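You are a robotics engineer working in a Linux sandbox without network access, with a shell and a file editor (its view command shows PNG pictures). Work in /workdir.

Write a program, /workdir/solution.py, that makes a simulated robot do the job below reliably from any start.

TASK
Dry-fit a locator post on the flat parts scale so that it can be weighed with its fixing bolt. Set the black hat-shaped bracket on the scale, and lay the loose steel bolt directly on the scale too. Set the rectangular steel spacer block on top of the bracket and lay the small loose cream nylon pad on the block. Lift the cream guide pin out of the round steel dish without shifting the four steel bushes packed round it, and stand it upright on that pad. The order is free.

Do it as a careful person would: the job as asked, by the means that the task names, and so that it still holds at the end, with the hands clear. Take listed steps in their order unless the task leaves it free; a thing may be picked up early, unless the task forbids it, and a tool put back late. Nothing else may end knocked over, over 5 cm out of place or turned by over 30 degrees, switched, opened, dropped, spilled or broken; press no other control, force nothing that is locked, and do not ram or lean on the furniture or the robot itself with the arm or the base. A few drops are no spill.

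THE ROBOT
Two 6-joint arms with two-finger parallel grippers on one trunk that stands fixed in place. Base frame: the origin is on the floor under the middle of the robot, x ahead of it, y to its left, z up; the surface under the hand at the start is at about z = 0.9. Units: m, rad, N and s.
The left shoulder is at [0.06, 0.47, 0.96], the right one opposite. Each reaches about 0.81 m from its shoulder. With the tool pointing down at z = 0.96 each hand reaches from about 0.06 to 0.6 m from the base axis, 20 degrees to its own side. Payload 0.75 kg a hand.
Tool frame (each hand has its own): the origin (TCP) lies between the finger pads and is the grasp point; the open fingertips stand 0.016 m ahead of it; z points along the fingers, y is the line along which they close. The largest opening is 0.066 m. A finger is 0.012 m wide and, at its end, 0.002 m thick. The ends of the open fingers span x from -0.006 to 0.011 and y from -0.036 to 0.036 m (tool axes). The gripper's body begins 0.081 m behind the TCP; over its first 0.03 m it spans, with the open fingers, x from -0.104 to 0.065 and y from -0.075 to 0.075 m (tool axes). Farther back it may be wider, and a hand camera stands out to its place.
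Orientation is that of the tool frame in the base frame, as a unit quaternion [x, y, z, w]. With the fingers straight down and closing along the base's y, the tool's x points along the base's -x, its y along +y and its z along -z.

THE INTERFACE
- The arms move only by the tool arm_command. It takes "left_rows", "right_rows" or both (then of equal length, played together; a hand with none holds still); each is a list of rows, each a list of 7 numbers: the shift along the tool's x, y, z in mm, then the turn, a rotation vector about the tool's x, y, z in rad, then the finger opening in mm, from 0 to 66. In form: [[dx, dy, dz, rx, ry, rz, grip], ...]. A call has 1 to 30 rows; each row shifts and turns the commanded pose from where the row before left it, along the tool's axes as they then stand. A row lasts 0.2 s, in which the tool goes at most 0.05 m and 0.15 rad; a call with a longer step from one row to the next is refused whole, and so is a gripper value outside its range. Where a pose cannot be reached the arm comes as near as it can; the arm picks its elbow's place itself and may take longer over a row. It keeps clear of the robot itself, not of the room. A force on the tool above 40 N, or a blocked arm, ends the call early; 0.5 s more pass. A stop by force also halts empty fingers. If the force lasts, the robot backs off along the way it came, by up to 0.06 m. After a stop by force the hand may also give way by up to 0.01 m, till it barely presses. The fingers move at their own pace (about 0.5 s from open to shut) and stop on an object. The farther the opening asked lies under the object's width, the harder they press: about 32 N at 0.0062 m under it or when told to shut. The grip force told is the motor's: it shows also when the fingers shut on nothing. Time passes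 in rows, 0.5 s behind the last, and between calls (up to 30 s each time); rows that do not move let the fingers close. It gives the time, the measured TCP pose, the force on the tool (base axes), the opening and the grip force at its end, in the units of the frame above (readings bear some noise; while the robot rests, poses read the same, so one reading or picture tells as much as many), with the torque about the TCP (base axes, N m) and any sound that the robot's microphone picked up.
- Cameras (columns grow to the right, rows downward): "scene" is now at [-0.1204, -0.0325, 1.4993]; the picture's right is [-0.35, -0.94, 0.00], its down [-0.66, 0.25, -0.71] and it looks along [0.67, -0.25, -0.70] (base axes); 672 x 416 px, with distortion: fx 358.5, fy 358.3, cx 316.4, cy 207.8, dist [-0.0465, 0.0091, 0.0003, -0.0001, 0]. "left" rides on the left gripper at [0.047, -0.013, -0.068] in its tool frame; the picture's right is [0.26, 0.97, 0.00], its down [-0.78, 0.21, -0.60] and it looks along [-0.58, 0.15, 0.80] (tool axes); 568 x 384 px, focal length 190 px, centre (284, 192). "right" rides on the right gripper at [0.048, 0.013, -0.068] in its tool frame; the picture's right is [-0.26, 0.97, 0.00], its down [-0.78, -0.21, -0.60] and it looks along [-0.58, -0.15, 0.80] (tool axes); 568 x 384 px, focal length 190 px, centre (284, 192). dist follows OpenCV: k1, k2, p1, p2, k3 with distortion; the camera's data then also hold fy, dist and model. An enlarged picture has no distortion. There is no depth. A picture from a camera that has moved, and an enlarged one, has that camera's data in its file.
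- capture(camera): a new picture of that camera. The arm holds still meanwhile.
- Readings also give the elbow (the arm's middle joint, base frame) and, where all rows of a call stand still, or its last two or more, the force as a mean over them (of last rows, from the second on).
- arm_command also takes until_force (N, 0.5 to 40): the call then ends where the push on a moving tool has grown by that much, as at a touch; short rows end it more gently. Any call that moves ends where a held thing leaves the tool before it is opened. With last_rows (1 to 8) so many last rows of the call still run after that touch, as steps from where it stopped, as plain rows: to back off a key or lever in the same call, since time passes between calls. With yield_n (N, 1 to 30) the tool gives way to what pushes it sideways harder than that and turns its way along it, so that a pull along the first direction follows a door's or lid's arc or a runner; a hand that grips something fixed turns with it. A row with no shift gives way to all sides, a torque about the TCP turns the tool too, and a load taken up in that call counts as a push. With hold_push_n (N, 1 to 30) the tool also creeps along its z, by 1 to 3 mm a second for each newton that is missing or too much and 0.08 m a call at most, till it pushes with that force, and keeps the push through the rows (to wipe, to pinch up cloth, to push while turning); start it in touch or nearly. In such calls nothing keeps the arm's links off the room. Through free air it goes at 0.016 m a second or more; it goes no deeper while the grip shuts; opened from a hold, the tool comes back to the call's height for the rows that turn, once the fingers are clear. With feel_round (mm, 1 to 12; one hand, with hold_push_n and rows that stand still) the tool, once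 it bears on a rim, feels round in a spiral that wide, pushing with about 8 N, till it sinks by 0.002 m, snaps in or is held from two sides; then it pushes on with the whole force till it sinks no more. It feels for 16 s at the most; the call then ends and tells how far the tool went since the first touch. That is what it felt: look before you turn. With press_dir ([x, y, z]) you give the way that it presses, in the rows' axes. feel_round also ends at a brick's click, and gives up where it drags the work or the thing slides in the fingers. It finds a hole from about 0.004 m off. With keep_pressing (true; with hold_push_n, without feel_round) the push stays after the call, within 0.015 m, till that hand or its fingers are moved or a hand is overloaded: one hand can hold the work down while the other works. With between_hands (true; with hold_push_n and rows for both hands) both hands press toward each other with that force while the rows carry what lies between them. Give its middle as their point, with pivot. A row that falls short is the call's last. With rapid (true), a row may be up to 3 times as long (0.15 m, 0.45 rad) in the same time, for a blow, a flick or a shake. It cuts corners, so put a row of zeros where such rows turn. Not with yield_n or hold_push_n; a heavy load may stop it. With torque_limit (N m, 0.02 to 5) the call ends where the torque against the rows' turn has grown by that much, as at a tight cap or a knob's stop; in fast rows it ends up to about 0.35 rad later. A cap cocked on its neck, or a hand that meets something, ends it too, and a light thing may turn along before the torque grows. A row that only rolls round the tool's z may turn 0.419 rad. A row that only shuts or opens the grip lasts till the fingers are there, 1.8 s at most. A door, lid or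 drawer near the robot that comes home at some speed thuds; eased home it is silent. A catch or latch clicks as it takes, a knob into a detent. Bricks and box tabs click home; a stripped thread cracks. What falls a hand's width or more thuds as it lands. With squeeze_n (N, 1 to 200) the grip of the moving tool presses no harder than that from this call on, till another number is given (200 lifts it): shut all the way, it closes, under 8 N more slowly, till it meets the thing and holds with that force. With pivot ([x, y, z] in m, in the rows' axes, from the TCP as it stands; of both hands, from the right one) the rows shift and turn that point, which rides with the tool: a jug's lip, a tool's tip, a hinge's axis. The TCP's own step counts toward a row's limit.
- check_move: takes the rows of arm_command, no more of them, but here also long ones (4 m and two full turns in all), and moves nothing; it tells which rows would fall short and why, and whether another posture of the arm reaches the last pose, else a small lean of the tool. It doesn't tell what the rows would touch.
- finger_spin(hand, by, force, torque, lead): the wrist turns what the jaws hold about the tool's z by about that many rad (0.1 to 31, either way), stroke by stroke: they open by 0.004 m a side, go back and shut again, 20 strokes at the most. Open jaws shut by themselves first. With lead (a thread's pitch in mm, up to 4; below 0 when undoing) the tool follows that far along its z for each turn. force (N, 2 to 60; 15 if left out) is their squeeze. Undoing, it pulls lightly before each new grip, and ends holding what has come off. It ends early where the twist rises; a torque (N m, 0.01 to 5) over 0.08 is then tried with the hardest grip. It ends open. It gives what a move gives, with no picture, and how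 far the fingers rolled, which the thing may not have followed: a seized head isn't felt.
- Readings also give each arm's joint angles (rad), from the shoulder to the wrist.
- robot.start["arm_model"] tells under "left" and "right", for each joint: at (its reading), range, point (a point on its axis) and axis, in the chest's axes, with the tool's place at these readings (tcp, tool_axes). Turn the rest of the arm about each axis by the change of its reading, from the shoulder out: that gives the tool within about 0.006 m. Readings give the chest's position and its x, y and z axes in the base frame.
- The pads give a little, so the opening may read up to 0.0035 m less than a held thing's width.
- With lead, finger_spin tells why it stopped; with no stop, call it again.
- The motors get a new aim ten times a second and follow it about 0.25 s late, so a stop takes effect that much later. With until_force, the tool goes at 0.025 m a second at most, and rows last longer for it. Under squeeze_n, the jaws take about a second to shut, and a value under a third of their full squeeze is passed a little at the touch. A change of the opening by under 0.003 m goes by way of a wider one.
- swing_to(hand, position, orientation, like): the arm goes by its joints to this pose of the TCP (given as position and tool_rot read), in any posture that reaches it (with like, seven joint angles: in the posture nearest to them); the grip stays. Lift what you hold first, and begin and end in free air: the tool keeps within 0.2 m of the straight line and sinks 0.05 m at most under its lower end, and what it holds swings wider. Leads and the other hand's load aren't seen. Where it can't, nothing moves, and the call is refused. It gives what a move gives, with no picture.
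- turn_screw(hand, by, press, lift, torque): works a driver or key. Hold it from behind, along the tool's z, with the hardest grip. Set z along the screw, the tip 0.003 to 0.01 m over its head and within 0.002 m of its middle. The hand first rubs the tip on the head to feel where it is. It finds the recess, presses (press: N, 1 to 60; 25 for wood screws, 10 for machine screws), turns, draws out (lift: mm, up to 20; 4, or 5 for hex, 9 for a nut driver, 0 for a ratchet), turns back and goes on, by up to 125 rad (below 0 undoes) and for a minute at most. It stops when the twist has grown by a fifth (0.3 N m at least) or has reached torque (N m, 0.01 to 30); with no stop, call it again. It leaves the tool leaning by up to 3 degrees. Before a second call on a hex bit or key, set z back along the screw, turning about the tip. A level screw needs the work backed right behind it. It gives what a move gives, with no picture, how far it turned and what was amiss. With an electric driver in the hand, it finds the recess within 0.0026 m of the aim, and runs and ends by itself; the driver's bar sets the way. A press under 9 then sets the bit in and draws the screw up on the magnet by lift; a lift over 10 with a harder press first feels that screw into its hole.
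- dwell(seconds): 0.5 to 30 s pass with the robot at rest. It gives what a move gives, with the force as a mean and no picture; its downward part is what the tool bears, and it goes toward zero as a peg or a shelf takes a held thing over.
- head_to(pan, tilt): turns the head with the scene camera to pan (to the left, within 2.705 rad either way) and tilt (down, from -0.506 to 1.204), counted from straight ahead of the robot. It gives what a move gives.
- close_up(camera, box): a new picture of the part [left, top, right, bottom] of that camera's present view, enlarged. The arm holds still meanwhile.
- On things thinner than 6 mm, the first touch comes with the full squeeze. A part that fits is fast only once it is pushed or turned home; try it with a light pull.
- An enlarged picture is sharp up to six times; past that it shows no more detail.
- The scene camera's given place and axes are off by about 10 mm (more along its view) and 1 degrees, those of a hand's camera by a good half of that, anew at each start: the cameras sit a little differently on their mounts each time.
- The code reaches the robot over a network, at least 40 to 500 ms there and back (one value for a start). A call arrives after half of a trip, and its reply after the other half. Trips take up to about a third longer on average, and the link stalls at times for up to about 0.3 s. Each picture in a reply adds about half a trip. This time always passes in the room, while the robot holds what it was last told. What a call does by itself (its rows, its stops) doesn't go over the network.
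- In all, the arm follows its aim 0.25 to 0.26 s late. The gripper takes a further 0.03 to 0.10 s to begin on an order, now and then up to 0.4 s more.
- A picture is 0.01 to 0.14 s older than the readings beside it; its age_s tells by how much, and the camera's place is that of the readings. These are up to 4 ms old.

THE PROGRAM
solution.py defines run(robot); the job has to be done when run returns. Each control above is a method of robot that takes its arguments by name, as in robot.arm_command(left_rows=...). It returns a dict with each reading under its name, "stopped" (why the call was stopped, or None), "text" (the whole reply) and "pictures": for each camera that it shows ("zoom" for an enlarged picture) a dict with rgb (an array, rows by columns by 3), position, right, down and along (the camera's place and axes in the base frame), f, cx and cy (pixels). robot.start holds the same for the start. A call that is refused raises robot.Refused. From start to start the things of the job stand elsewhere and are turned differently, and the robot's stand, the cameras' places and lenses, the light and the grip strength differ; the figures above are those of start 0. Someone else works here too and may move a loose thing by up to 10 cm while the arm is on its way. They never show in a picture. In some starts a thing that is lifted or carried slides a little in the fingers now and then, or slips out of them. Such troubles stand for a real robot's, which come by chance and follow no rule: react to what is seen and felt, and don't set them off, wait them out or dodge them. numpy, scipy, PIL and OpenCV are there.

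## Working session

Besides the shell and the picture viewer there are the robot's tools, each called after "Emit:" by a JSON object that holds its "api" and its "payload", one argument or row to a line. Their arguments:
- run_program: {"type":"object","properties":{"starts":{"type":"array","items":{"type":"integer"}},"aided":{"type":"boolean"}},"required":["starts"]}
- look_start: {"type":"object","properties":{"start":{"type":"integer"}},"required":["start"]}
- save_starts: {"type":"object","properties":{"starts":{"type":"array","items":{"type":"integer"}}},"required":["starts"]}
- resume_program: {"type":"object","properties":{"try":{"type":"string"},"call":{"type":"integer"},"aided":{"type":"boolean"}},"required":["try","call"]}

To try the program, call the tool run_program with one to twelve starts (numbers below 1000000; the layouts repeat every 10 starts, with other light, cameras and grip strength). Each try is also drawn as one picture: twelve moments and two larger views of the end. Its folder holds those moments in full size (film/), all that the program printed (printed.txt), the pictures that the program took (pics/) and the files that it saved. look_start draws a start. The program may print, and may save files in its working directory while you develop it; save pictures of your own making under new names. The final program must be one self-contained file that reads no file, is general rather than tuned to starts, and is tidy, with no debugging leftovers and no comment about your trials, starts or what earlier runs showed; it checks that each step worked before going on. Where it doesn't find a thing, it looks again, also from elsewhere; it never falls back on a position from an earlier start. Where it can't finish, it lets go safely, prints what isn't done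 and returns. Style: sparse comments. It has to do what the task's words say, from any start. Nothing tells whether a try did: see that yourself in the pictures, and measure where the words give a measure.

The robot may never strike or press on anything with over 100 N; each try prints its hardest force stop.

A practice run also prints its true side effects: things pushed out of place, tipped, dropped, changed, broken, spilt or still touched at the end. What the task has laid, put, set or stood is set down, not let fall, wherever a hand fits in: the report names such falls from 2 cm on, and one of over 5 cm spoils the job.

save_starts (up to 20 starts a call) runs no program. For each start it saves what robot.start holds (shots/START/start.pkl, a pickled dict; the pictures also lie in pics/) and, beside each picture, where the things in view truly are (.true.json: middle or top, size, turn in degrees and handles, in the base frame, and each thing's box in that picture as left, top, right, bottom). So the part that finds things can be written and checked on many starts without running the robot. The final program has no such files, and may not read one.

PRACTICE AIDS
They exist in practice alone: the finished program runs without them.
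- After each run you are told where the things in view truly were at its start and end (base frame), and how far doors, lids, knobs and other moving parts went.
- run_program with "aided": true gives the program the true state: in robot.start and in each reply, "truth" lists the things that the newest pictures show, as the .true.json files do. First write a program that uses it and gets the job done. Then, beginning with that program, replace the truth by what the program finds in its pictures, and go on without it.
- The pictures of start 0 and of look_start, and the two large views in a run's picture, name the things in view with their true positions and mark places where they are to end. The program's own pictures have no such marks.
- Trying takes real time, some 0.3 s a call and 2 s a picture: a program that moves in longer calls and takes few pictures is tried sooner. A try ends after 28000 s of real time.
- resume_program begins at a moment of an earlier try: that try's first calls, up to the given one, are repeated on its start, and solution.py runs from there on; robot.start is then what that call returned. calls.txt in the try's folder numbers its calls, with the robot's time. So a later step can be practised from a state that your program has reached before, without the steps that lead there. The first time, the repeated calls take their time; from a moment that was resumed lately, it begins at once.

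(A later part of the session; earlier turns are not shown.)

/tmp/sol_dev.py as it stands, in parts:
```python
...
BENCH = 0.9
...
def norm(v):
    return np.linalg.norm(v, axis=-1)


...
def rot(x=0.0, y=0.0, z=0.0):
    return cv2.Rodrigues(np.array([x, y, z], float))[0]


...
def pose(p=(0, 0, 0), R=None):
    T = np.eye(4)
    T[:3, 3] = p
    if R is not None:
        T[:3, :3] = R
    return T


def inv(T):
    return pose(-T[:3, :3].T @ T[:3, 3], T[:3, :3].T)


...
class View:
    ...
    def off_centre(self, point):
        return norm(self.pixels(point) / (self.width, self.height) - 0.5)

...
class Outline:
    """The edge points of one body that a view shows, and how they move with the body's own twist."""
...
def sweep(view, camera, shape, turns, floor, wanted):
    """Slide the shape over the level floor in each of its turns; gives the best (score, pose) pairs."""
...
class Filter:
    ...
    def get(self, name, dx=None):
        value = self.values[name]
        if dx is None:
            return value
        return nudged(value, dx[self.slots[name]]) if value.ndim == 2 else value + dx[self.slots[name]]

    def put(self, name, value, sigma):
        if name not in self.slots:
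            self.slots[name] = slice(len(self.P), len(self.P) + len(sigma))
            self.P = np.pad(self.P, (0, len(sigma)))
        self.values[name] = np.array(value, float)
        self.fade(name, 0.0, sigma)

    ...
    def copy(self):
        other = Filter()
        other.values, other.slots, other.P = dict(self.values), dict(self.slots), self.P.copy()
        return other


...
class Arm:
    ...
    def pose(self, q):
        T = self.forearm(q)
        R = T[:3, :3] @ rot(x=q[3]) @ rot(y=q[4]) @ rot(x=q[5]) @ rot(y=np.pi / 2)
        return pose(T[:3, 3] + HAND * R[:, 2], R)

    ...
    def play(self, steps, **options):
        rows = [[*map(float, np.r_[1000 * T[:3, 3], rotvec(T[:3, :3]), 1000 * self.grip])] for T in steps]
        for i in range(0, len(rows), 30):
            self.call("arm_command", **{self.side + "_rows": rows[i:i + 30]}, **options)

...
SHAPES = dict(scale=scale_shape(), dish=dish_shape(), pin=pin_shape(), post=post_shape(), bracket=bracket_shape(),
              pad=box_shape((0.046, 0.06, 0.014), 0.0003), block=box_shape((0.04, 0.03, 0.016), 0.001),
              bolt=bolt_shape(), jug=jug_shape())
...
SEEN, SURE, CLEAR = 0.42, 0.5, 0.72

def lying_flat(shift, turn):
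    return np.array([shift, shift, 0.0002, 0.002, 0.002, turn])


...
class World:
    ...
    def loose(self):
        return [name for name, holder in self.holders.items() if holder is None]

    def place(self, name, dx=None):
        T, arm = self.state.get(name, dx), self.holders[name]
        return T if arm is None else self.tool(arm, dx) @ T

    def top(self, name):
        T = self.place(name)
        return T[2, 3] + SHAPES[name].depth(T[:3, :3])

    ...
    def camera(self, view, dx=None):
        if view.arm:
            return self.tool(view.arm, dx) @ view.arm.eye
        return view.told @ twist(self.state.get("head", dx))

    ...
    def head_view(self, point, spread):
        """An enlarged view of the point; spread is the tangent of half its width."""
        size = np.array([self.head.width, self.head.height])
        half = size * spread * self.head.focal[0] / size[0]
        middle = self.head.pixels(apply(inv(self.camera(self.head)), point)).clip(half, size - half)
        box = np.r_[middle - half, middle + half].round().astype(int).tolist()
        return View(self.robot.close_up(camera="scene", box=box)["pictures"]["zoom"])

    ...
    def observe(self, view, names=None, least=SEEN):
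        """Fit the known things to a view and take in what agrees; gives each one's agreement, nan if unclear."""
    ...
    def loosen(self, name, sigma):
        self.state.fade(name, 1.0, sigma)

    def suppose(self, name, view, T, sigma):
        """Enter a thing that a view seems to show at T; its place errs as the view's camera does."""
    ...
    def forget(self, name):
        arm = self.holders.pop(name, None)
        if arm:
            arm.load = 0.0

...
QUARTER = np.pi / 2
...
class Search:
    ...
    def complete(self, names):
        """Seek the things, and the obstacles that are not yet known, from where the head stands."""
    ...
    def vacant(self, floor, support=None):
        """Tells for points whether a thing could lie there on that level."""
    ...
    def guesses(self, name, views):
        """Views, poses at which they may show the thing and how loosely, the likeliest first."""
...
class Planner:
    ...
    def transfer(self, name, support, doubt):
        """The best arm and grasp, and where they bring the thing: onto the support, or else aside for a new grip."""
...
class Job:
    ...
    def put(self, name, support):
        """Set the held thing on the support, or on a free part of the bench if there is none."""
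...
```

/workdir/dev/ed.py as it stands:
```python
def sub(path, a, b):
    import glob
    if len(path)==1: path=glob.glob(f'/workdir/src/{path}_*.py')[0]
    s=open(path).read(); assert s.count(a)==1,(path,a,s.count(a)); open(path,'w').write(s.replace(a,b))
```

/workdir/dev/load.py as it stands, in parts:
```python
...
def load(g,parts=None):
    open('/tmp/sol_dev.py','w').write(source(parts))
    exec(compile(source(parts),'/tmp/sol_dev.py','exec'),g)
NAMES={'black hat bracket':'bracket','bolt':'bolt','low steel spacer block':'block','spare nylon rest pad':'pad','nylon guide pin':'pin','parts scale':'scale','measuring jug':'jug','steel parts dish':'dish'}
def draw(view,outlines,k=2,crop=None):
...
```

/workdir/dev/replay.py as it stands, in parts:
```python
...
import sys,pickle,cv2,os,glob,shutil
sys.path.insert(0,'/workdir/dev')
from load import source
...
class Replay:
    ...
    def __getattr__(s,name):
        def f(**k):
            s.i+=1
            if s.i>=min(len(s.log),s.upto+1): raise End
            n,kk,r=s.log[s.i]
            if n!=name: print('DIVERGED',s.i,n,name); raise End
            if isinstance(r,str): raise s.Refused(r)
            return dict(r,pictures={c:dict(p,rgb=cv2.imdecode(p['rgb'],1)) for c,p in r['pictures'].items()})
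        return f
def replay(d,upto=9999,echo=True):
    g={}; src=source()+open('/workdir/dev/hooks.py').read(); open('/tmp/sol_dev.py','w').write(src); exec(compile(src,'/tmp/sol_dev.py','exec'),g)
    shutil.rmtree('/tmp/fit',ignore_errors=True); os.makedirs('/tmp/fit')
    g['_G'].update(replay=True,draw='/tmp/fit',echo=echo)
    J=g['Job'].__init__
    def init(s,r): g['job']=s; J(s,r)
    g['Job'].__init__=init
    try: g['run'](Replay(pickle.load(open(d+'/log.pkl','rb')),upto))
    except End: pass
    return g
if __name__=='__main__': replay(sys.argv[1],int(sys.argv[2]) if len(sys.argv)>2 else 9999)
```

View /workdir/view/m3.png

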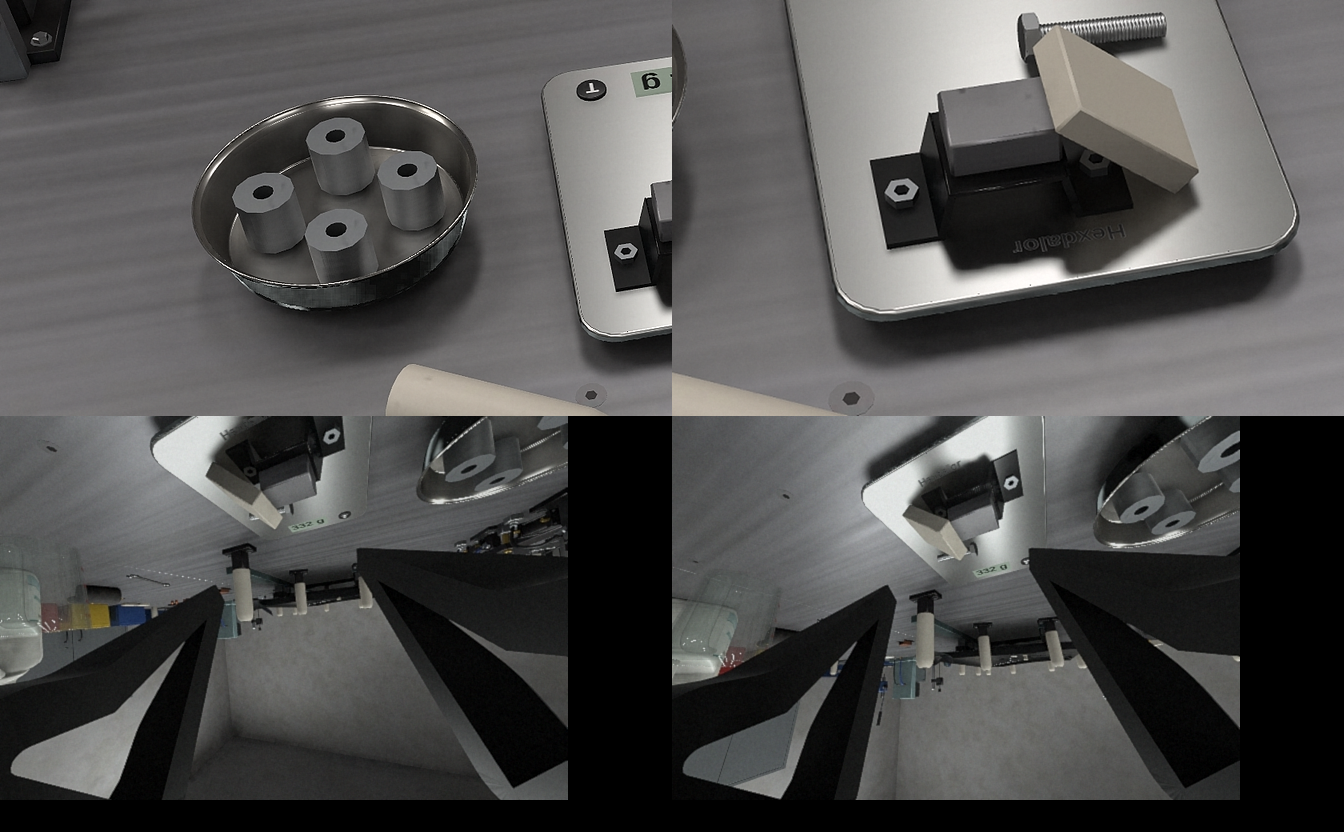

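```bash
cd /workdir && nproc && python3 - <<'E'
import sys; sys.path.insert(0,'dev')
from ed import sub
sub('a','from scipy.spatial import ConvexHull','from scipy.spatial import ConvexHull, KDTree')
sub('e','SEEN, SURE, CLEAR = 0.42, 0.5, 0.72','SEEN, LIKELY, SURE, CLEAR = 0.42, 0.5, 0.6, 0.72')
sub('e','max(agreement[name] + 0.18, SURE)','max(agreement[name] + 0.18, LIKELY)')
sub('f','''RESTS = dict(scale=[(rot(), 2 * np.pi)], dish=[(rot(), QUARTER)], post=[(rot(), 0)],
             bracket=[(rot(), np.pi), (rot(x=QUARTER), 2 * np.pi), (rot(x=np.pi), np.pi)],
             block=[(rot(), np.pi), (rot(x=QUARTER), np.pi), (rot(y=QUARTER), np.pi)],
             pad=[(rot(), np.pi), (rot(x=QUARTER), np.pi), (rot(y=QUARTER), np.pi)],
             bolt=[(rot(), 2 * np.pi)],
             pin=[(rot(), 0), (rot(y=QUARTER), 2 * np.pi)])
''','''SLAB_RESTS = [(rot(), HALF), (rot(x=QUARTER), HALF), (rot(y=QUARTER), HALF), (rot(x=0.6), FULL), (rot(y=0.6), FULL)]
RESTS = dict(scale=[(rot(), FULL)], dish=[(rot(), QUARTER)], post=[(rot(), 0)], bolt=[(rot(), FULL)],
             bracket=[(rot(), HALF), (rot(x=QUARTER), FULL), (rot(x=HALF), HALF)], block=SLAB_RESTS, pad=SLAB_RESTS,
             pin=[(rot(), 0), (rot(y=QUARTER), FULL), (rot(y=1.2), FULL), (rot(y=1.9), FULL)])
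''')
sub('f','QUARTER = np.pi / 2\n','QUARTER, HALF, FULL = np.pi / 2, np.pi, 2 * np.pi\n')
sub('f','''    def hits(self, name, views, rests, supports):
        world, shape, found = self.world, SHAPES[name], []
        step = min(0.17, 0.009 / norm(shape.half))
        for view, support, (R, period) in itertools.product(views, supports, rests):
            floor = world.top(support) if support else BENCH
            turns = [rot(z=a) @ R for a in np.arange(0, period + 1e-6, step)]
            wanted = self.vacant(floor, support)
            found += [(*hit, view) for hit in sweep(view, world.camera(view), shape, turns, floor, wanted)]
        return [(view, T) for _, T, view in sorted(found, key=lambda hit: -hit[0])]
''','''    def borrowed(self, name, view):
        """Tells for a pose of the thing what share of its outline runs along those of the other things."""
        world, back = self.world, inv(self.world.camera(view))
        others = [Outline(view, SHAPES[other], back @ world.place(other)) for other in world.loose() if other != name]
        taken = KDTree(np.vstack([(-99, -99)] + [outline.pixels for outline in others]))

        def share(T):
            own = Outline(view, SHAPES[name], back @ T)
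            return (taken.query(own.pixels)[0] < 1.5 + 0.002 * own.zoom) @ own.lengths / max(own.length, 1)

        return share

    def mistakable(self, name, T):
        """Far from the dish and the scale, a standing pin cannot be told from the bench's fixed posts."""
        if name != "pin" or T[2, 2] < 0.8:
            return False
        return all(norm(self.world.place(near)[:2, 3] - T[:2, 3]) > 0.22
                   for near in ("dish", "scale") if near in self.world)

    def hits(self, name, views, rests, supports):
        world, shape, found = self.world, SHAPES[name], []
        step = min(0.17, 0.009 / norm(shape.half))
        for view in views:
            borrowed = self.borrowed(name, view)
            for support, (R, period) in itertools.product(supports, rests):
                floor = world.top(support) if support else BENCH
                turns = [rot(z=a) @ R for a in np.arange(0, period + 1e-6, step)]
                hits = sweep(view, world.camera(view), shape, turns, floor, self.vacant(floor, support))
                found += [(score * (1 - borrowed(T)), view, T) for score, T in hits if not self.mistakable(name, T)]
        return [(view, T) for _, view, T in sorted(found, key=lambda hit: -hit[0])]
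''')
sub('f','''        for view, T, sigma in self.guesses(name, views):
            world.state = before.copy()
            world.suppose(name, view, T, sigma)
            # A thing that is free to tilt fits stray edges more easily.
            agreement = self.confirm(name, view) - 0.3 * sigma[3]
            agreement -= 0.1 * sum(norm(place - world.place(name)[:3, 3]) < 0.02 for place in self.doubted[name])
            if agreement > best[0]:
                best = (agreement, world.state)
            world.state = before
            world.forget(name)
            if agreement > CLEAR:
                break
''','''        for tried, (view, T, sigma) in enumerate(self.guesses(name, views)):
            # Some things look much the same end for end.
            for turn in (0, HALF) if name in ("bolt", "scale") else (0,):
                world.state = before.copy()
                world.suppose(name, view, T @ pose(R=rot(z=turn)), sigma)
                # A thing that is free to tilt fits stray edges more easily.
                agreement = self.confirm(name, view) - 0.2 * sigma[3]
                if agreement > best[0]:
                    best = (agreement, world.state)
            world.state = before
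            world.forget(name)
            if best[0] > max(CLEAR - 0.01 * tried, SURE):
                break
''')
sub('f','''        world.loosen(name, lying_flat(0.001, 0.02))
        return world.observe(view, [name])[name]
''','''        world.loosen(name, lying_flat(0.001, 0.02))
        agreement, T = world.observe(view, [name])[name], world.place(name)
        doubts = sum(norm(place - T[:3, 3]) < 0.02 for place in self.doubted[name])
        return agreement - 0.1 * doubts - max(self.borrowed(name, view)(T) - 0.25, 0)
''')
sub('g','''enumerate(RESTS[name]), range(12)''','''enumerate(RESTS[name][:2]), range(12)''')
sub('h','''        self.placed.discard(name)
        if name == "pin":''','''        if name == "pin":''')
sub('h','''        world = self.world
        plan = self.planner.transfer(''','''        world = self.world
        self.placed.discard(name)
        plan = self.planner.transfer(''')
E
cat dev/load.py; cat > dev/t19.py <<'E'
"""search offline on logged head pictures. t19.py RUN... (first survey)  |  t19.py RUN:CALL:name,name (state at CALL, pictures after it)"""
import sys,time,json,pickle,glob,cv2,numpy as np
sys.path.insert(0,'/workdir/dev')
from load import *
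import replay as RP
def views(g,log,a,b):
    out=[];head=None
    for i in range(a,min(b,len(log))):
        n,k,r=log[i]
        if n=='head_to' and (k['pan'],k['tilt'])!=(-0.22,0.76): break
        if n=='close_up':
            p=r['pictures']['zoom']; out.append((i,g['View'](dict(p,rgb=cv2.imdecode(p['rgb'],1))),r.get('truth')))
    return out
def patch(g,w,vs):
    def head_view(point,spread):
        wide=spread>.4
        c=[(v.off_centre(g['apply'](g['inv'](w.camera(v)),point))+(0 if (v.focal[0]<900)==wide else .35),i,v) for i,v,_ in vs]
        return min(c,key=lambda x:x[:2])[2]
    w.head_view=head_view
def spy(g,s,w,out):
    c=s.confirm
    def confirm(name,view):
        a=c(name,view); T=w.place(name); out.append(f"{name[:3]} {a:.2f}"+(f"@{(1000*T[:3,3]).round().astype(int)}z{T[2,2]:.2f}" if VERBOSE else '')); return a
    s.confirm=confirm
def first(run):
    g={}; load(g); log=pickle.load(open(run+'/log.pkl','rb'))
    class R: start=log[0][2]
    w=g['World'](R); s=g['Search'](w); end=next(i for i,l in enumerate(log) if l[0]=='arm_command')
    patch(g,w,views(g,log,0,end)); out=[]; spy(g,s,w,out); t0=time.time()
    s.complete(list(g['THINGS']))
    lay=int(run.split('start')[1])%10
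    tr=json.load(open(glob.glob(f'shots/{lay}/pics/*scene*.true.json')[0])); tr=tr if isinstance(tr,list) else tr['things']; tr={NAMES[t['name']]:t for t in tr if t['name'] in NAMES}
    e0=w.place('scale')[:2,3]-tr['scale']['centre'][:2]; bad=[]
    for n in ('scale','bracket','pad','block','bolt'):
        if n not in w: bad.append(n+' missing'); continue
        T=w.place(n); e=np.linalg.norm(T[:2,3]-tr[n]['centre'][:2]-e0); per=360 if n in('bolt','scale') else 180
        a=(np.degrees(g['heading'](T[:,0]))-tr[n]['yaw']+90*(n=='scale')+per/2)%per-per/2
        if e>.012 or abs(a)>8 or T[2,2]<.98: bad.append(f'{n} {1000*e:.0f}mm {a:.0f}deg z{T[2,2]:.2f}')
    return f"{run[5:]} {time.time()-t0:.0f}s {' '.join(out)} {'BAD '+str(bad) if bad else ''}"
def later(spec):
    run,call,names=spec.split(':'); call=int(call)
    g={}; load(g); log=pickle.load(open(run+'/log.pkl','rb'))
    class R: start=log[0][2]
    w=g['World'](R); s=g['Search'](w); end=next(i for i,l in enumerate(log) if l[0]=='arm_command')
    patch(g,w,views(g,log,0,end)); s.complete(['scale','dish'])
    vs=views(g,log,call,call+45); patch(g,w,vs); tr={}
    for i,v,t in vs: tr.update({NAMES[x['name']]:x for x in t if x['name'] in NAMES})
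    e0=np.r_[w.place('scale')[:2,3]-tr['scale']['centre'][:2],0] if 'scale' in tr else np.r_[w.place('scale')[:2,3]-[t for t in log[0][2]['truth'] if t['name']=='parts scale'][0]['centre'][:2],0]
    for n in g['PARTS']:
        if n not in names.split(',') and n in tr: w.state.put(n,g['pose'](tr[n]['centre']+e0,g['rot'](z=np.radians(tr[n]['yaw']))),g['lying_flat'](.002,.02)); w.holders[n]=None
    out=[]; spy(g,s,w,out); t0=time.time(); s.complete(names.split(','))
    return f"{spec} {time.time()-t0:.0f}s\n {' '.join(out)}\n "+' '.join(f"{n}: err {(1000*(w.place(n)[:3,3]-tr[n]['centre']-e0)).round()} true {tr[n]['centre']} tilt {tr[n].get('tilt')}" if n in w else f'{n} missing' for n in names.split(','))
VERBOSE=':' in sys.argv[1]
if __name__=='__main__':
    from multiprocessing import Pool
    with Pool(3) as p:
        for r in p.imap(later if VERBOSE else first,sys.argv[1:]): print(r,flush=True)
E
OMP_NUM_THREADS=1 timeout 550 python3 dev/t19.py runs/014_start33:121:pin,pad runs/014_start34:146:pin runs/014_start30:54:bolt
```

```text
2
import glob,pickle,sys,cv2,numpy as np
np.set_printoptions(suppress=True,linewidth=190,precision=4)
def source(parts=None):
    return ''.join(open(f).read() for f in sorted(glob.glob('/workdir/src/*.py')) if parts is None or f.split('/')[-1][0] in parts)
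def load(g,parts=None):
    open('/tmp/sol_dev.py','w').write(source(parts))
    exec(compile(source(parts),'/tmp/sol_dev.py','exec'),g)
NAMES={'black hat bracket':'bracket','bolt':'bolt','low steel spacer block':'block','spare nylon rest pad':'pad','nylon guide pin':'pin','parts scale':'scale','measuring jug':'jug','steel parts dish':'dish'}
def draw(view,outlines,k=2,crop=None):
    im=cv2.resize(view.rgb[...,::-1],None,fx=k,fy=k,interpolation=cv2.INTER_CUBIC)
    for o in outlines:
        for u in o.pixels: cv2.circle(im,(int((u[0]+.5)*k),int((u[1]+.5)*k)),1 if k>1 else 0,(0,0,255),-1)
    return im
runs/014_start33:121:pin,pad 110s
 pin 0.00@[525  80 969]z1.00 pin 0.00@[450  30 955]z1.00 pin 0.00@[450 102 955]z1.00 pin 0.21@[ 641 -285  955]z1.00 pin 0.00@[648 248 955]z1.00 pin 0.00@[448 103 955]z1.00 pin 0.00@[448  30 955]z1.00 pin 0.96@[360   7 918]z-0.00 pad 0.55@[ 806 -395  907]z1.00 pad 0.38@[ 768 -381  907]z1.00 pad 0.15@[512 -12 907]z1.00 pad 0.36@[799 392 907]z1.00 pad 0.40@[761 279 907]z1.00 pad nan@[613 375 907]z1.00 pad 0.35@[745 372 923]z0.83 pad 0.36@[799 392 907]z1.00 pad 0.00@[ 634 -622  923]z0.00 pad 0.31@[804 248 923]z0.83 pad 0.48@[647 468 923]z0.83 pad 0.45@[ 738 -375  923]z0.83 pad 0.31@[746 375 923]z0.80 pad 0.39@[796 399 906]z0.98 pad 0.00@[ 635 -624  926]z-0.07 pad 0.42@[803 250 927]z0.78 pad 0.42@[645 469 920]z0.92 pad 0.54@[ 741 -376  924]z0.80
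 pin: err [-1.  1.  1.] true [0.356, 0.011, 0.917] tilt 91 pad missing
runs/014_start34:146:pin 72s
 pin 0.00@[453 139 969]z1.00 pin 0.62@[715 461 918]z0.00 pin 0.55@[665 434 935]z-0.32 pin 0.63@[705 458 937]z0.36 pin 0.63@[767 205 935]z-0.32 pin 0.00@[275 -99 937]z0.36 pin 0.59@[693 451 935]z-0.32 pin 0.62@[712 459 918]z-0.07 pin 0.53@[664 433 936]z-0.33 pin 0.00@[709 459 937]z0.36
 pin: err [223. 437. -10.] true [0.482, 0.032, 0.947] tilt 78
runs/014_start30:54:bolt 30s
 bol 0.00@[260 -72 908]z1.00 bol 0.00@[260 -72 908]z1.00 bol 0.00@[ 260 -114  908]z1.00 bol 0.00@[ 260 -114  908]z1.00 bol 0.56@[ 766 -435  908]z1.00 bol 0.48@[ 767 -440  908]z1.00 bol 0.62@[ 312 -506  909]z1.00 bol 0.44@[ 311 -506  909]z1.00 bol 0.38@[664 474 908]z1.00 bol 0.00@[665 473 908]z1.00 bol 0.00@[817 268 908]z1.00 bol 0.33@[817 268 908]z1.00 bol 0.62@[ 312 -506  909]z1.00 bol 0.44@[ 311 -506  909]z1.00 bol 0.38@[664 474 908]z1.00 bol 0.00@[665 473 908]z1.00 bol 0.00@[817 268 908]z1.00 bol 0.33@[817 268 908]z1.00 bol 0.00@[ 660 -698  908]z1.00 bol 0.00@[ 660 -698  908]z1.00 bol 0.36@[806 373 908]z1.00 bol 0.00@[807 373 908]z1.00 bol 0.00@[680 443 908]z1.00 bol 0.00@[680 443 908]z1.00
 bolt: err [-2.  2. -0.] true [0.321, -0.505, 0.909] tilt 0
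```

```bash
cd /workdir && ls && wc -l src/*.py && cat dev/build.sh && cat src/f_search.py
```

```text
__pycache__
dev
pics
runs
shots
solution.py
src
src_v1
start0
view
  337 src/a_geometry.py
  273 src/b_vision.py
   54 src/c_filter.py
  147 src/d_arm.py
  215 src/e_world.py
  149 src/f_search.py
  228 src/g_plan.py
  269 src/h_job.py
 1672 total
#!/bin/bash
cd /workdir
case "$1" in final) cat src/*.py;; faults) cat src/*.py dev/hooks.py dev/faults.py;; *) cat src/*.py dev/hooks.py;; esac > solution.py
python3 -m py_compile solution.py && wc -l solution.py
# ---------------------------------------------------------------- finding things

PARTS = ("bracket", "bolt", "block", "pad", "pin")
QUARTER, HALF, FULL = np.pi / 2, np.pi, 2 * np.pi
# The ways a thing can rest, the usual one first, each with the turn after which it looks the same.
SLAB_RESTS = [(rot(), HALF), (rot(x=QUARTER), HALF), (rot(y=QUARTER), HALF), (rot(x=0.6), FULL), (rot(y=0.6), FULL)]
RESTS = dict(scale=[(rot(), FULL)], dish=[(rot(), QUARTER)], post=[(rot(), 0)], bolt=[(rot(), FULL)],
             bracket=[(rot(), HALF), (rot(x=QUARTER), FULL), (rot(x=HALF), HALF)], block=SLAB_RESTS, pad=SLAB_RESTS,
             pin=[(rot(), 0), (rot(y=QUARTER), FULL), (rot(y=1.2), FULL), (rot(y=1.9), FULL)])
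TILES = ((0.5, -0.18), (0.49, 0.14), (0.49, -0.45))
WIDE, CLOSE = 0.42, 0.15


class Search:
    """Finds things in the pictures and enters them into the world."""

    def __init__(self, world):
        self.world = world
        self.doubted = collections.defaultdict(list)

    def complete(self, names):
        """Seek the things, and the obstacles that are not yet known, from where the head stands."""
        world = self.world
        tiles = [world.head_view((x, y, BENCH), WIDE) for x, y in TILES]
        for view in tiles:
            world.observe(view)
        for name in ["post"] * ("post" not in world) + names:
            self.find(name, tiles)
        if "jug" not in world and "scale" in world:
            for view in tiles:
                world.observe(view)
            self.jug(tiles[2])

    def vacant(self, floor, support=None):
        """Tells for points whether a thing could lie there on that level."""
        world = self.world

        def aside(name, points):
            return SHAPES[name].distance(apply(inv(world.place(name)), points) * (1, 1, 0))

        def test(points):
            free = ((points[:, :2] > WORKSPACE[0]) & (points[:, :2] < WORKSPACE[1])).all(1)
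            for name in world.loose():
                if name != "jug" and world.top(name) > floor + 0.005 > world.bottom(name):
                    free &= aside(name, points) > 0.003
            return free & (aside(support, points) < 0.02) if support else free

        return test

    def borrowed(self, name, view):
        """Tells for a pose of the thing what share of its outline runs along those of the other things."""
        world, back = self.world, inv(self.world.camera(view))
        others = [Outline(view, SHAPES[other], back @ world.place(other)) for other in world.loose() if other != name]
        taken = KDTree(np.vstack([(-99, -99)] + [outline.pixels for outline in others]))

        def share(T):
            own = Outline(view, SHAPES[name], back @ T)
            return (taken.query(own.pixels)[0] < 1.5 + 0.002 * own.zoom) @ own.lengths / max(own.length, 1)

        return share

    def mistakable(self, name, T):
        """Far from the dish and the scale, a standing pin cannot be told from the bench's fixed posts."""
        if name != "pin" or T[2, 2] < 0.8:
            return False
        return all(norm(self.world.place(near)[:2, 3] - T[:2, 3]) > 0.22
                   for near in ("dish", "scale") if near in self.world)

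    def hits(self, name, views, rests, supports):
        world, shape, found = self.world, SHAPES[name], []
        step = min(0.17, 0.009 / norm(shape.half))
        for view in views:
            borrowed = self.borrowed(name, view)
            for support, (R, period) in itertools.product(supports, rests):
                floor = world.top(support) if support else BENCH
                turns = [rot(z=a) @ R for a in np.arange(0, period + 1e-6, step)]
                hits = sweep(view, world.camera(view), shape, turns, floor, self.vacant(floor, support))
                found += [(score * (1 - borrowed(T)), view, T) for score, T in hits if not self.mistakable(name, T)]
        return [(view, T) for _, view, T in sorted(found, key=lambda hit: -hit[0])]

    def guesses(self, name, views):
        """Views, poses at which they may show the thing and how loosely, the likeliest first."""
        world, flat = self.world, lying_flat(0.005, 0.1)
        if name == "pin" and "dish" in world:
            T = shifted(world.place("dish"), (PIN_SEAT + SHAPES["pin"].half[2] - SHAPES["dish"].half[2]) * UP)
            view = min(views, key=lambda view: view.off_centre(apply(inv(world.camera(view)), T[:3, 3])))
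            yield view, T, (0.002, 0.002, 0.0005, 0.003, 0.003, 0)
        for some in (views[:1], views[1:]):
            for view, T in self.hits(name, some, RESTS[name][:1], [None])[:3]:
                yield view, T, flat
        if name in PARTS:
            supports = [None] + [other for other in world.loose() if other not in ("post", "jug", "bolt", "pin")]
            hits = self.hits(name, views, RESTS[name], supports)[:6]
            for sigma, (view, T) in itertools.product((flat, anyhow(0.008, 0.25)), hits):
                yield view, T, sigma

    def find(self, name, views):
        world = self.world
        before, best = world.state, (SURE, None)
        for tried, (view, T, sigma) in enumerate(self.guesses(name, views)):
            # Some things look much the same end for end.
            for turn in (0, HALF) if name in ("bolt", "scale") else (0,):
                world.state = before.copy()
                world.suppose(name, view, T @ pose(R=rot(z=turn)), sigma)
                # A thing that is free to tilt fits stray edges more easily.
                agreement = self.confirm(name, view) - 0.2 * sigma[3]
                if agreement > best[0]:
                    best = (agreement, world.state)
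            world.state = before
            world.forget(name)
            if best[0] > max(CLEAR - 0.01 * tried, SURE):
                break
        if best[1]:
            world.state, world.holders[name] = best[1], None

    def confirm(self, name, view):
        world = self.world
        if not world.observe(view, [name], 0.35)[name] >= 0.35:
            return 0.0
        if view.arm is None and norm(SHAPES[name].half) < 0.1:
            view = world.head_view(world.place(name)[:3, 3], CLOSE)
        world.loosen(name, lying_flat(0.001, 0.02))
        agreement, T = world.observe(view, [name])[name], world.place(name)
        doubts = sum(norm(place - T[:3, 3]) < 0.02 for place in self.doubted[name])
        return agreement - 0.1 * doubts - max(self.borrowed(name, view)(T) - 0.25, 0)

    def doubt(self, name):
        """Forget the thing, and ask for better evidence before finding it at the same place again."""
        self.doubted[name].append(self.world.place(name)[:3, 3])
        self.world.forget(name)

    def verify(self, name):
        """Forget the thing unless the head sees it at or near its place."""
        world = self.world
        view = world.head_view(world.place(name)[:3, 3], max(CLOSE, 2 * norm(SHAPES[name].half)))
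        if world.track(view, [name])[name] < SEEN:
            world.forget(name)

    def jug(self, view):
        world = self.world

        def wanted(points):
            return norm(points[:, :2] - world.place("scale")[:2, 3]) > 0.25

        score, T = tinted_spot(view, world.camera(view), SHAPES["jug"], wanted)
        if score > 0.009:
            world.suppose("jug", view, T, np.zeros(6))
```

```bash
cd /workdir && cat src/h_job.py
```

```text
# ---------------------------------------------------------------- the job

# Paces in metres a row.
FAST, CARRY, NEAR, SLOW = 0.035, 0.02, 0.008, 0.004
PARKED = dict(right=(0.21, -0.5, 1.2), left=(0.25, 0.44, 1.2))
HEAD_POSES = ((-0.22, 0.76), (-0.55, 0.85), (0.2, 0.85))
# Hand poses that overlook a point: turn, pitch, distance short of it and height.
OVERLOOKS = ((0, 0.35, 0.17, 1.1), (-0.5, 0.1, 0.14, 1.09), (0.4, 0.5, 0.12, 1.1), (0, 0.1, 0.2, 1.13), (0, 0.6, 0.1, 1.13))
THINGS = ("scale", "dish", "pin", "bracket", "pad", "block", "bolt")
ROUNDS, TRIES = 12, 8


class Job:
    def __init__(self, robot):
        self.world = World(robot)
        self.search = Search(self.world)
        self.planner = Planner(self.world)
        self.parked, self.placed = set(), {"scale"}
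        self.tries = collections.Counter()

    # ------------------------------------------------ moving and looking

    def follow(self, arm, path, paces, free=True):
        self.parked.discard(arm)
        arm.drive([self.world.goal(arm, T) for T in path], paces * np.ones(len(path)), free)
        if self.world.held(arm) and not arm.gripping():
            raise Trouble(f"the {self.world.held(arm)} has slipped out of the fingers")

    def travel(self, arm, goal):
        path, gaps = self.planner.route(arm, goal)
        paces = (0.6 * minimum_filter1d(gaps, 3)).clip(0.006, CARRY if self.world.held(arm) else FAST)
        self.follow(arm, path, paces)

    def glide(self, arm, goal, pace=SLOW, free=True):
        self.follow(arm, straight(self.world.tool(arm), goal), pace, free)

    def park(self, arm):
        if arm not in self.parked:
            goal = pose(PARKED[arm.side], tool_axes(0, 0.2))
            if arm.aim is None:
                arm.swing(goal)
            else:
                self.travel(arm, goal)
            self.parked.add(arm)

    def make_way(self, arm):
        for other in self.world.arms:
            if other is not arm:
                self.park(other)

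    def look(self, arm, *needed):
        """Take a picture from the hand; the needed things must be where they were thought to be."""
        world = self.world
        before = [world.state.get(name) for name in needed]
        agreement = world.track(world.hand_view(arm), needed)
        for name in needed:
            if agreement[name] < SEEN:
                if name in world.loose() and name not in self.placed:
                    self.search.doubt(name)
                raise Trouble(f"the {name} is not where it was")
        for name, T in zip(needed, before):
            change = untwist(inv(T) @ world.state.get(name))
            if norm(change[:3]) > 0.006 or norm(change[3:]) > 0.1:
                raise Shifted(f"the {name} has shifted")

    def overlook(self, arm, point, turn, pitch, short, height):
        yaw = heading(point - arm.shoulder)
        T = pose(point - rot(z=yaw)[:, 0] * short, tool_axes(yaw + turn * np.sign(yaw), pitch))
        self.travel(arm, self.planner.raised(arm, T, height))
        return self.world.hand_view(arm)

    def calibrate(self, arm):
        """Before an arm's first work, learn where its camera and its hand truly are."""
        world = self.world
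        for overlook in OVERLOOKS:
            if arm.sightings < 2:
                view = self.overlook(arm, world.place("scale")[:3, 3], *overlook)
                if arm.eye is not arm.told_eye or world.fit_eye(view):
                    arm.sightings += world.observe(view)["scale"] > 0.6
        if arm.sightings < 2:
            raise Trouble(f"the {arm.side} hand's camera does not make out the scale")

    def missing(self):
        return [name for name in THINGS if name not in self.world]

    def survey(self):
        """Check where the things are, and seek those that are missing: with the head, then with the hands."""
        world, search = self.world, self.search
        world.turn_head(*HEAD_POSES[0])
        for name in (*PARTS[::-1], "dish", "scale"):
            if name in world and not any(SUPPORT[other] == name and self.done(other) for other in PARTS):
                search.verify(name)
        for head_pose in HEAD_POSES:
            if self.missing():
                world.turn_head(*head_pose)
                search.complete(self.missing())
        for x, y in TILES:
            if set(self.missing()) & set(PARTS) and "scale" in world:
                arm = min(world.arms, key=lambda arm: abs(arm.shoulder[1] - y))
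                self.make_way(arm)
                self.calibrate(arm)
                view = self.overlook(arm, np.array([x, y, BENCH]), *OVERLOOKS[3])
                world.observe(view)
                for name in self.missing():
                    search.find(name, [view])
        self.make_way(None)

    # ------------------------------------------------ picking and putting

    def approach(self, arm, goal, name, tolerance, pace=SLOW):
        """Go to goal(), look at the thing, and correct till the tool is within the tolerance across the fingers."""
        world = self.world
        self.glide(arm, goal(), pace)
        self.look(arm, name)
        for corrections in range(5):
            if corrections and world.tool(arm)[2, 3] - goal()[2, 3] > 0.007:
                raise Trouble(f"something holds the {arm.side} hand up")
            error = untwist(inv(goal()) @ world.tool(arm))
            if abs(error[1]) < tolerance and norm(error[:3]) < 0.0025 and norm(error[3:]) < 0.025:
                return
            self.glide(arm, goal())
        if norm(goal()[:3, 3] - world.tool(arm)[:3, 3]) > 0.005:
            raise Trouble(f"the {arm.side} hand does not settle at its goal")

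    def pick(self, name, support):
        """Grip and lift the thing; gives the support that this grip can bring it to."""
        world = self.world
        self.placed.discard(name)
        plan = self.planner.transfer(name, support, 2 * max(self.tries[name] - 2, 0))
        if plan is None:
            self.search.doubt(name)
            raise Trouble(f"no grip brings the {name} to its place")
        arm, grasp, support = plan
        self.make_way(arm)
        self.calibrate(arm)

        def goal(share):
            return lambda: hover(world.place(name) @ grasp.hold, share)

        self.travel(arm, goal(1)())
        arm.fingers(grasp.opening)
        self.look(arm, name)
        self.approach(arm, goal(0.3), name, min((grasp.opening - grasp.width) / 8, 0.002), NEAR)
        self.approach(arm, goal(0), name, 0.0007 if name == "pin" else 0.002)
        if name == "pin":
            arm.fingers(0.0, 4)
        arm.fingers(0.0)
        if not grasp.width - 0.005 < arm.opening < grasp.opening - 0.003:
            raise Trouble(f"the fingers missed the {name}")
        world.take(arm, name)
        self.glide(arm, self.planner.raised(arm, world.tool(arm), world.tool(arm)[2, 3] + 0.04))
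        self.look(arm, name)
        return support

    def put(self, name, support):
        """Set the held thing on the support, or on a free part of the bench if there is none."""
        world, planner, arm = self.world, self.planner, self.world.holders[name]
        opening = min(arm.opening + 2 * SPARE, WIDEST)
        plan = planner.placing(arm, name, support, [Grasp(inv(world.state.get(name)), arm.opening, opening, 0)])
        if plan is None:
            raise Trouble(f"the {name} cannot be brought to its place as it is held")

        def rest():
            return planner.seat(support) @ plan[2]

        def goal(height):
            return lambda: shifted(rest() @ inv(world.state.get(name)), height * UP)

        def height():
            return world.bottom(name) - planner.seat(support)[2, 3]

        self.travel(arm, goal(0.022)())
        self.look(arm, name, *([support] if support else []))
        self.approach(arm, goal(0.007), name, 0.002)
        for push in (0.001, 0.002, 0.003):
            if height() > 0.0008:
                self.glide(arm, shifted(world.tool(arm), -(height() + push) * UP), free=False)
        self.look(arm, name)
        if height() > 0.006:
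            raise Trouble(f"the {name} does not come down")
        world.set_down(name, rest(), lying_flat(0.001, 0.02))
        if support:
            self.placed.add(name)
        arm.fingers(opening)
        self.glide(arm, hover(world.tool(arm), 0.7), NEAR)
        self.look(arm, name)

    # ------------------------------------------------ the order of work

    def done(self, name):
        if name not in self.world.loose():
            return False
        return name == "scale" or name in self.placed and self.done(SUPPORT[name]) and self.planner.in_place(name)

    def pending(self):
        return [name for name in PARTS if name in self.world and not self.done(name) and self.done(SUPPORT[name])
                and self.tries[name] < TRIES]

    def burden(self, name):
        """The topmost part that lies on the thing, or the thing itself."""
        world = self.world
        for other in set(PARTS) & set(world.loose()) - {name}:
            on_top = world.bottom(other) > max(world.top(name) - 0.005, world.bottom(name) + 0.005)
            if on_top and norm(world.place(other)[:2, 3] - world.place(name)[:2, 3]) < 0.025:
                return self.burden(other)
        return name

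    def bring(self, name):
        world = self.world
        self.tries[name] += 1
        first = self.burden(name)
        support = SUPPORT[name] if first == name else None
        for arm in world.arms:
            if world.held(arm) != first:
                self.free(arm)
        try:
            if world.holders[first] is None:
                support = self.pick(first, support)
            self.put(first, support)
        except Shifted as shift:
            print(shift)

    def free(self, arm):
        """Leave the arm empty and ready to move, whatever it was stopped in."""
        world, name = self.world, self.world.held(arm)
        if name is None and arm.grip == 0:
            arm.fingers(arm.opening + 2 * SPARE)
        if arm.aim is None:
            arm.back_off()
        if name:
            arm.fingers(0.0)
            try:
                if arm.gripping():
                    return self.put(name, None)
            except Trouble as trouble:
                print(trouble)
                if arm.gripping():
                    arm.let_go()
            world.forget(name)

    def clear(self):
        for arm in self.world.arms:
            if arm not in self.parked:
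                self.free(arm)
        self.make_way(None)

    def work(self):
        with contextlib.suppress(Trouble):
            self.make_way(None)
        for _ in range(ROUNDS):
            try:
                self.clear()
                self.survey()
                if not self.pending():
                    return
                while self.pending():
                    self.bring(self.pending()[0])
            except Trouble as trouble:
                print(trouble)
        with contextlib.suppress(Trouble):
            self.clear()


def run(robot):
    job = Job(robot)
    job.work()
    for name in PARTS:
        if not job.done(name):
            print(f"not done: the {name} is not on the {SUPPORT[name]}")
```

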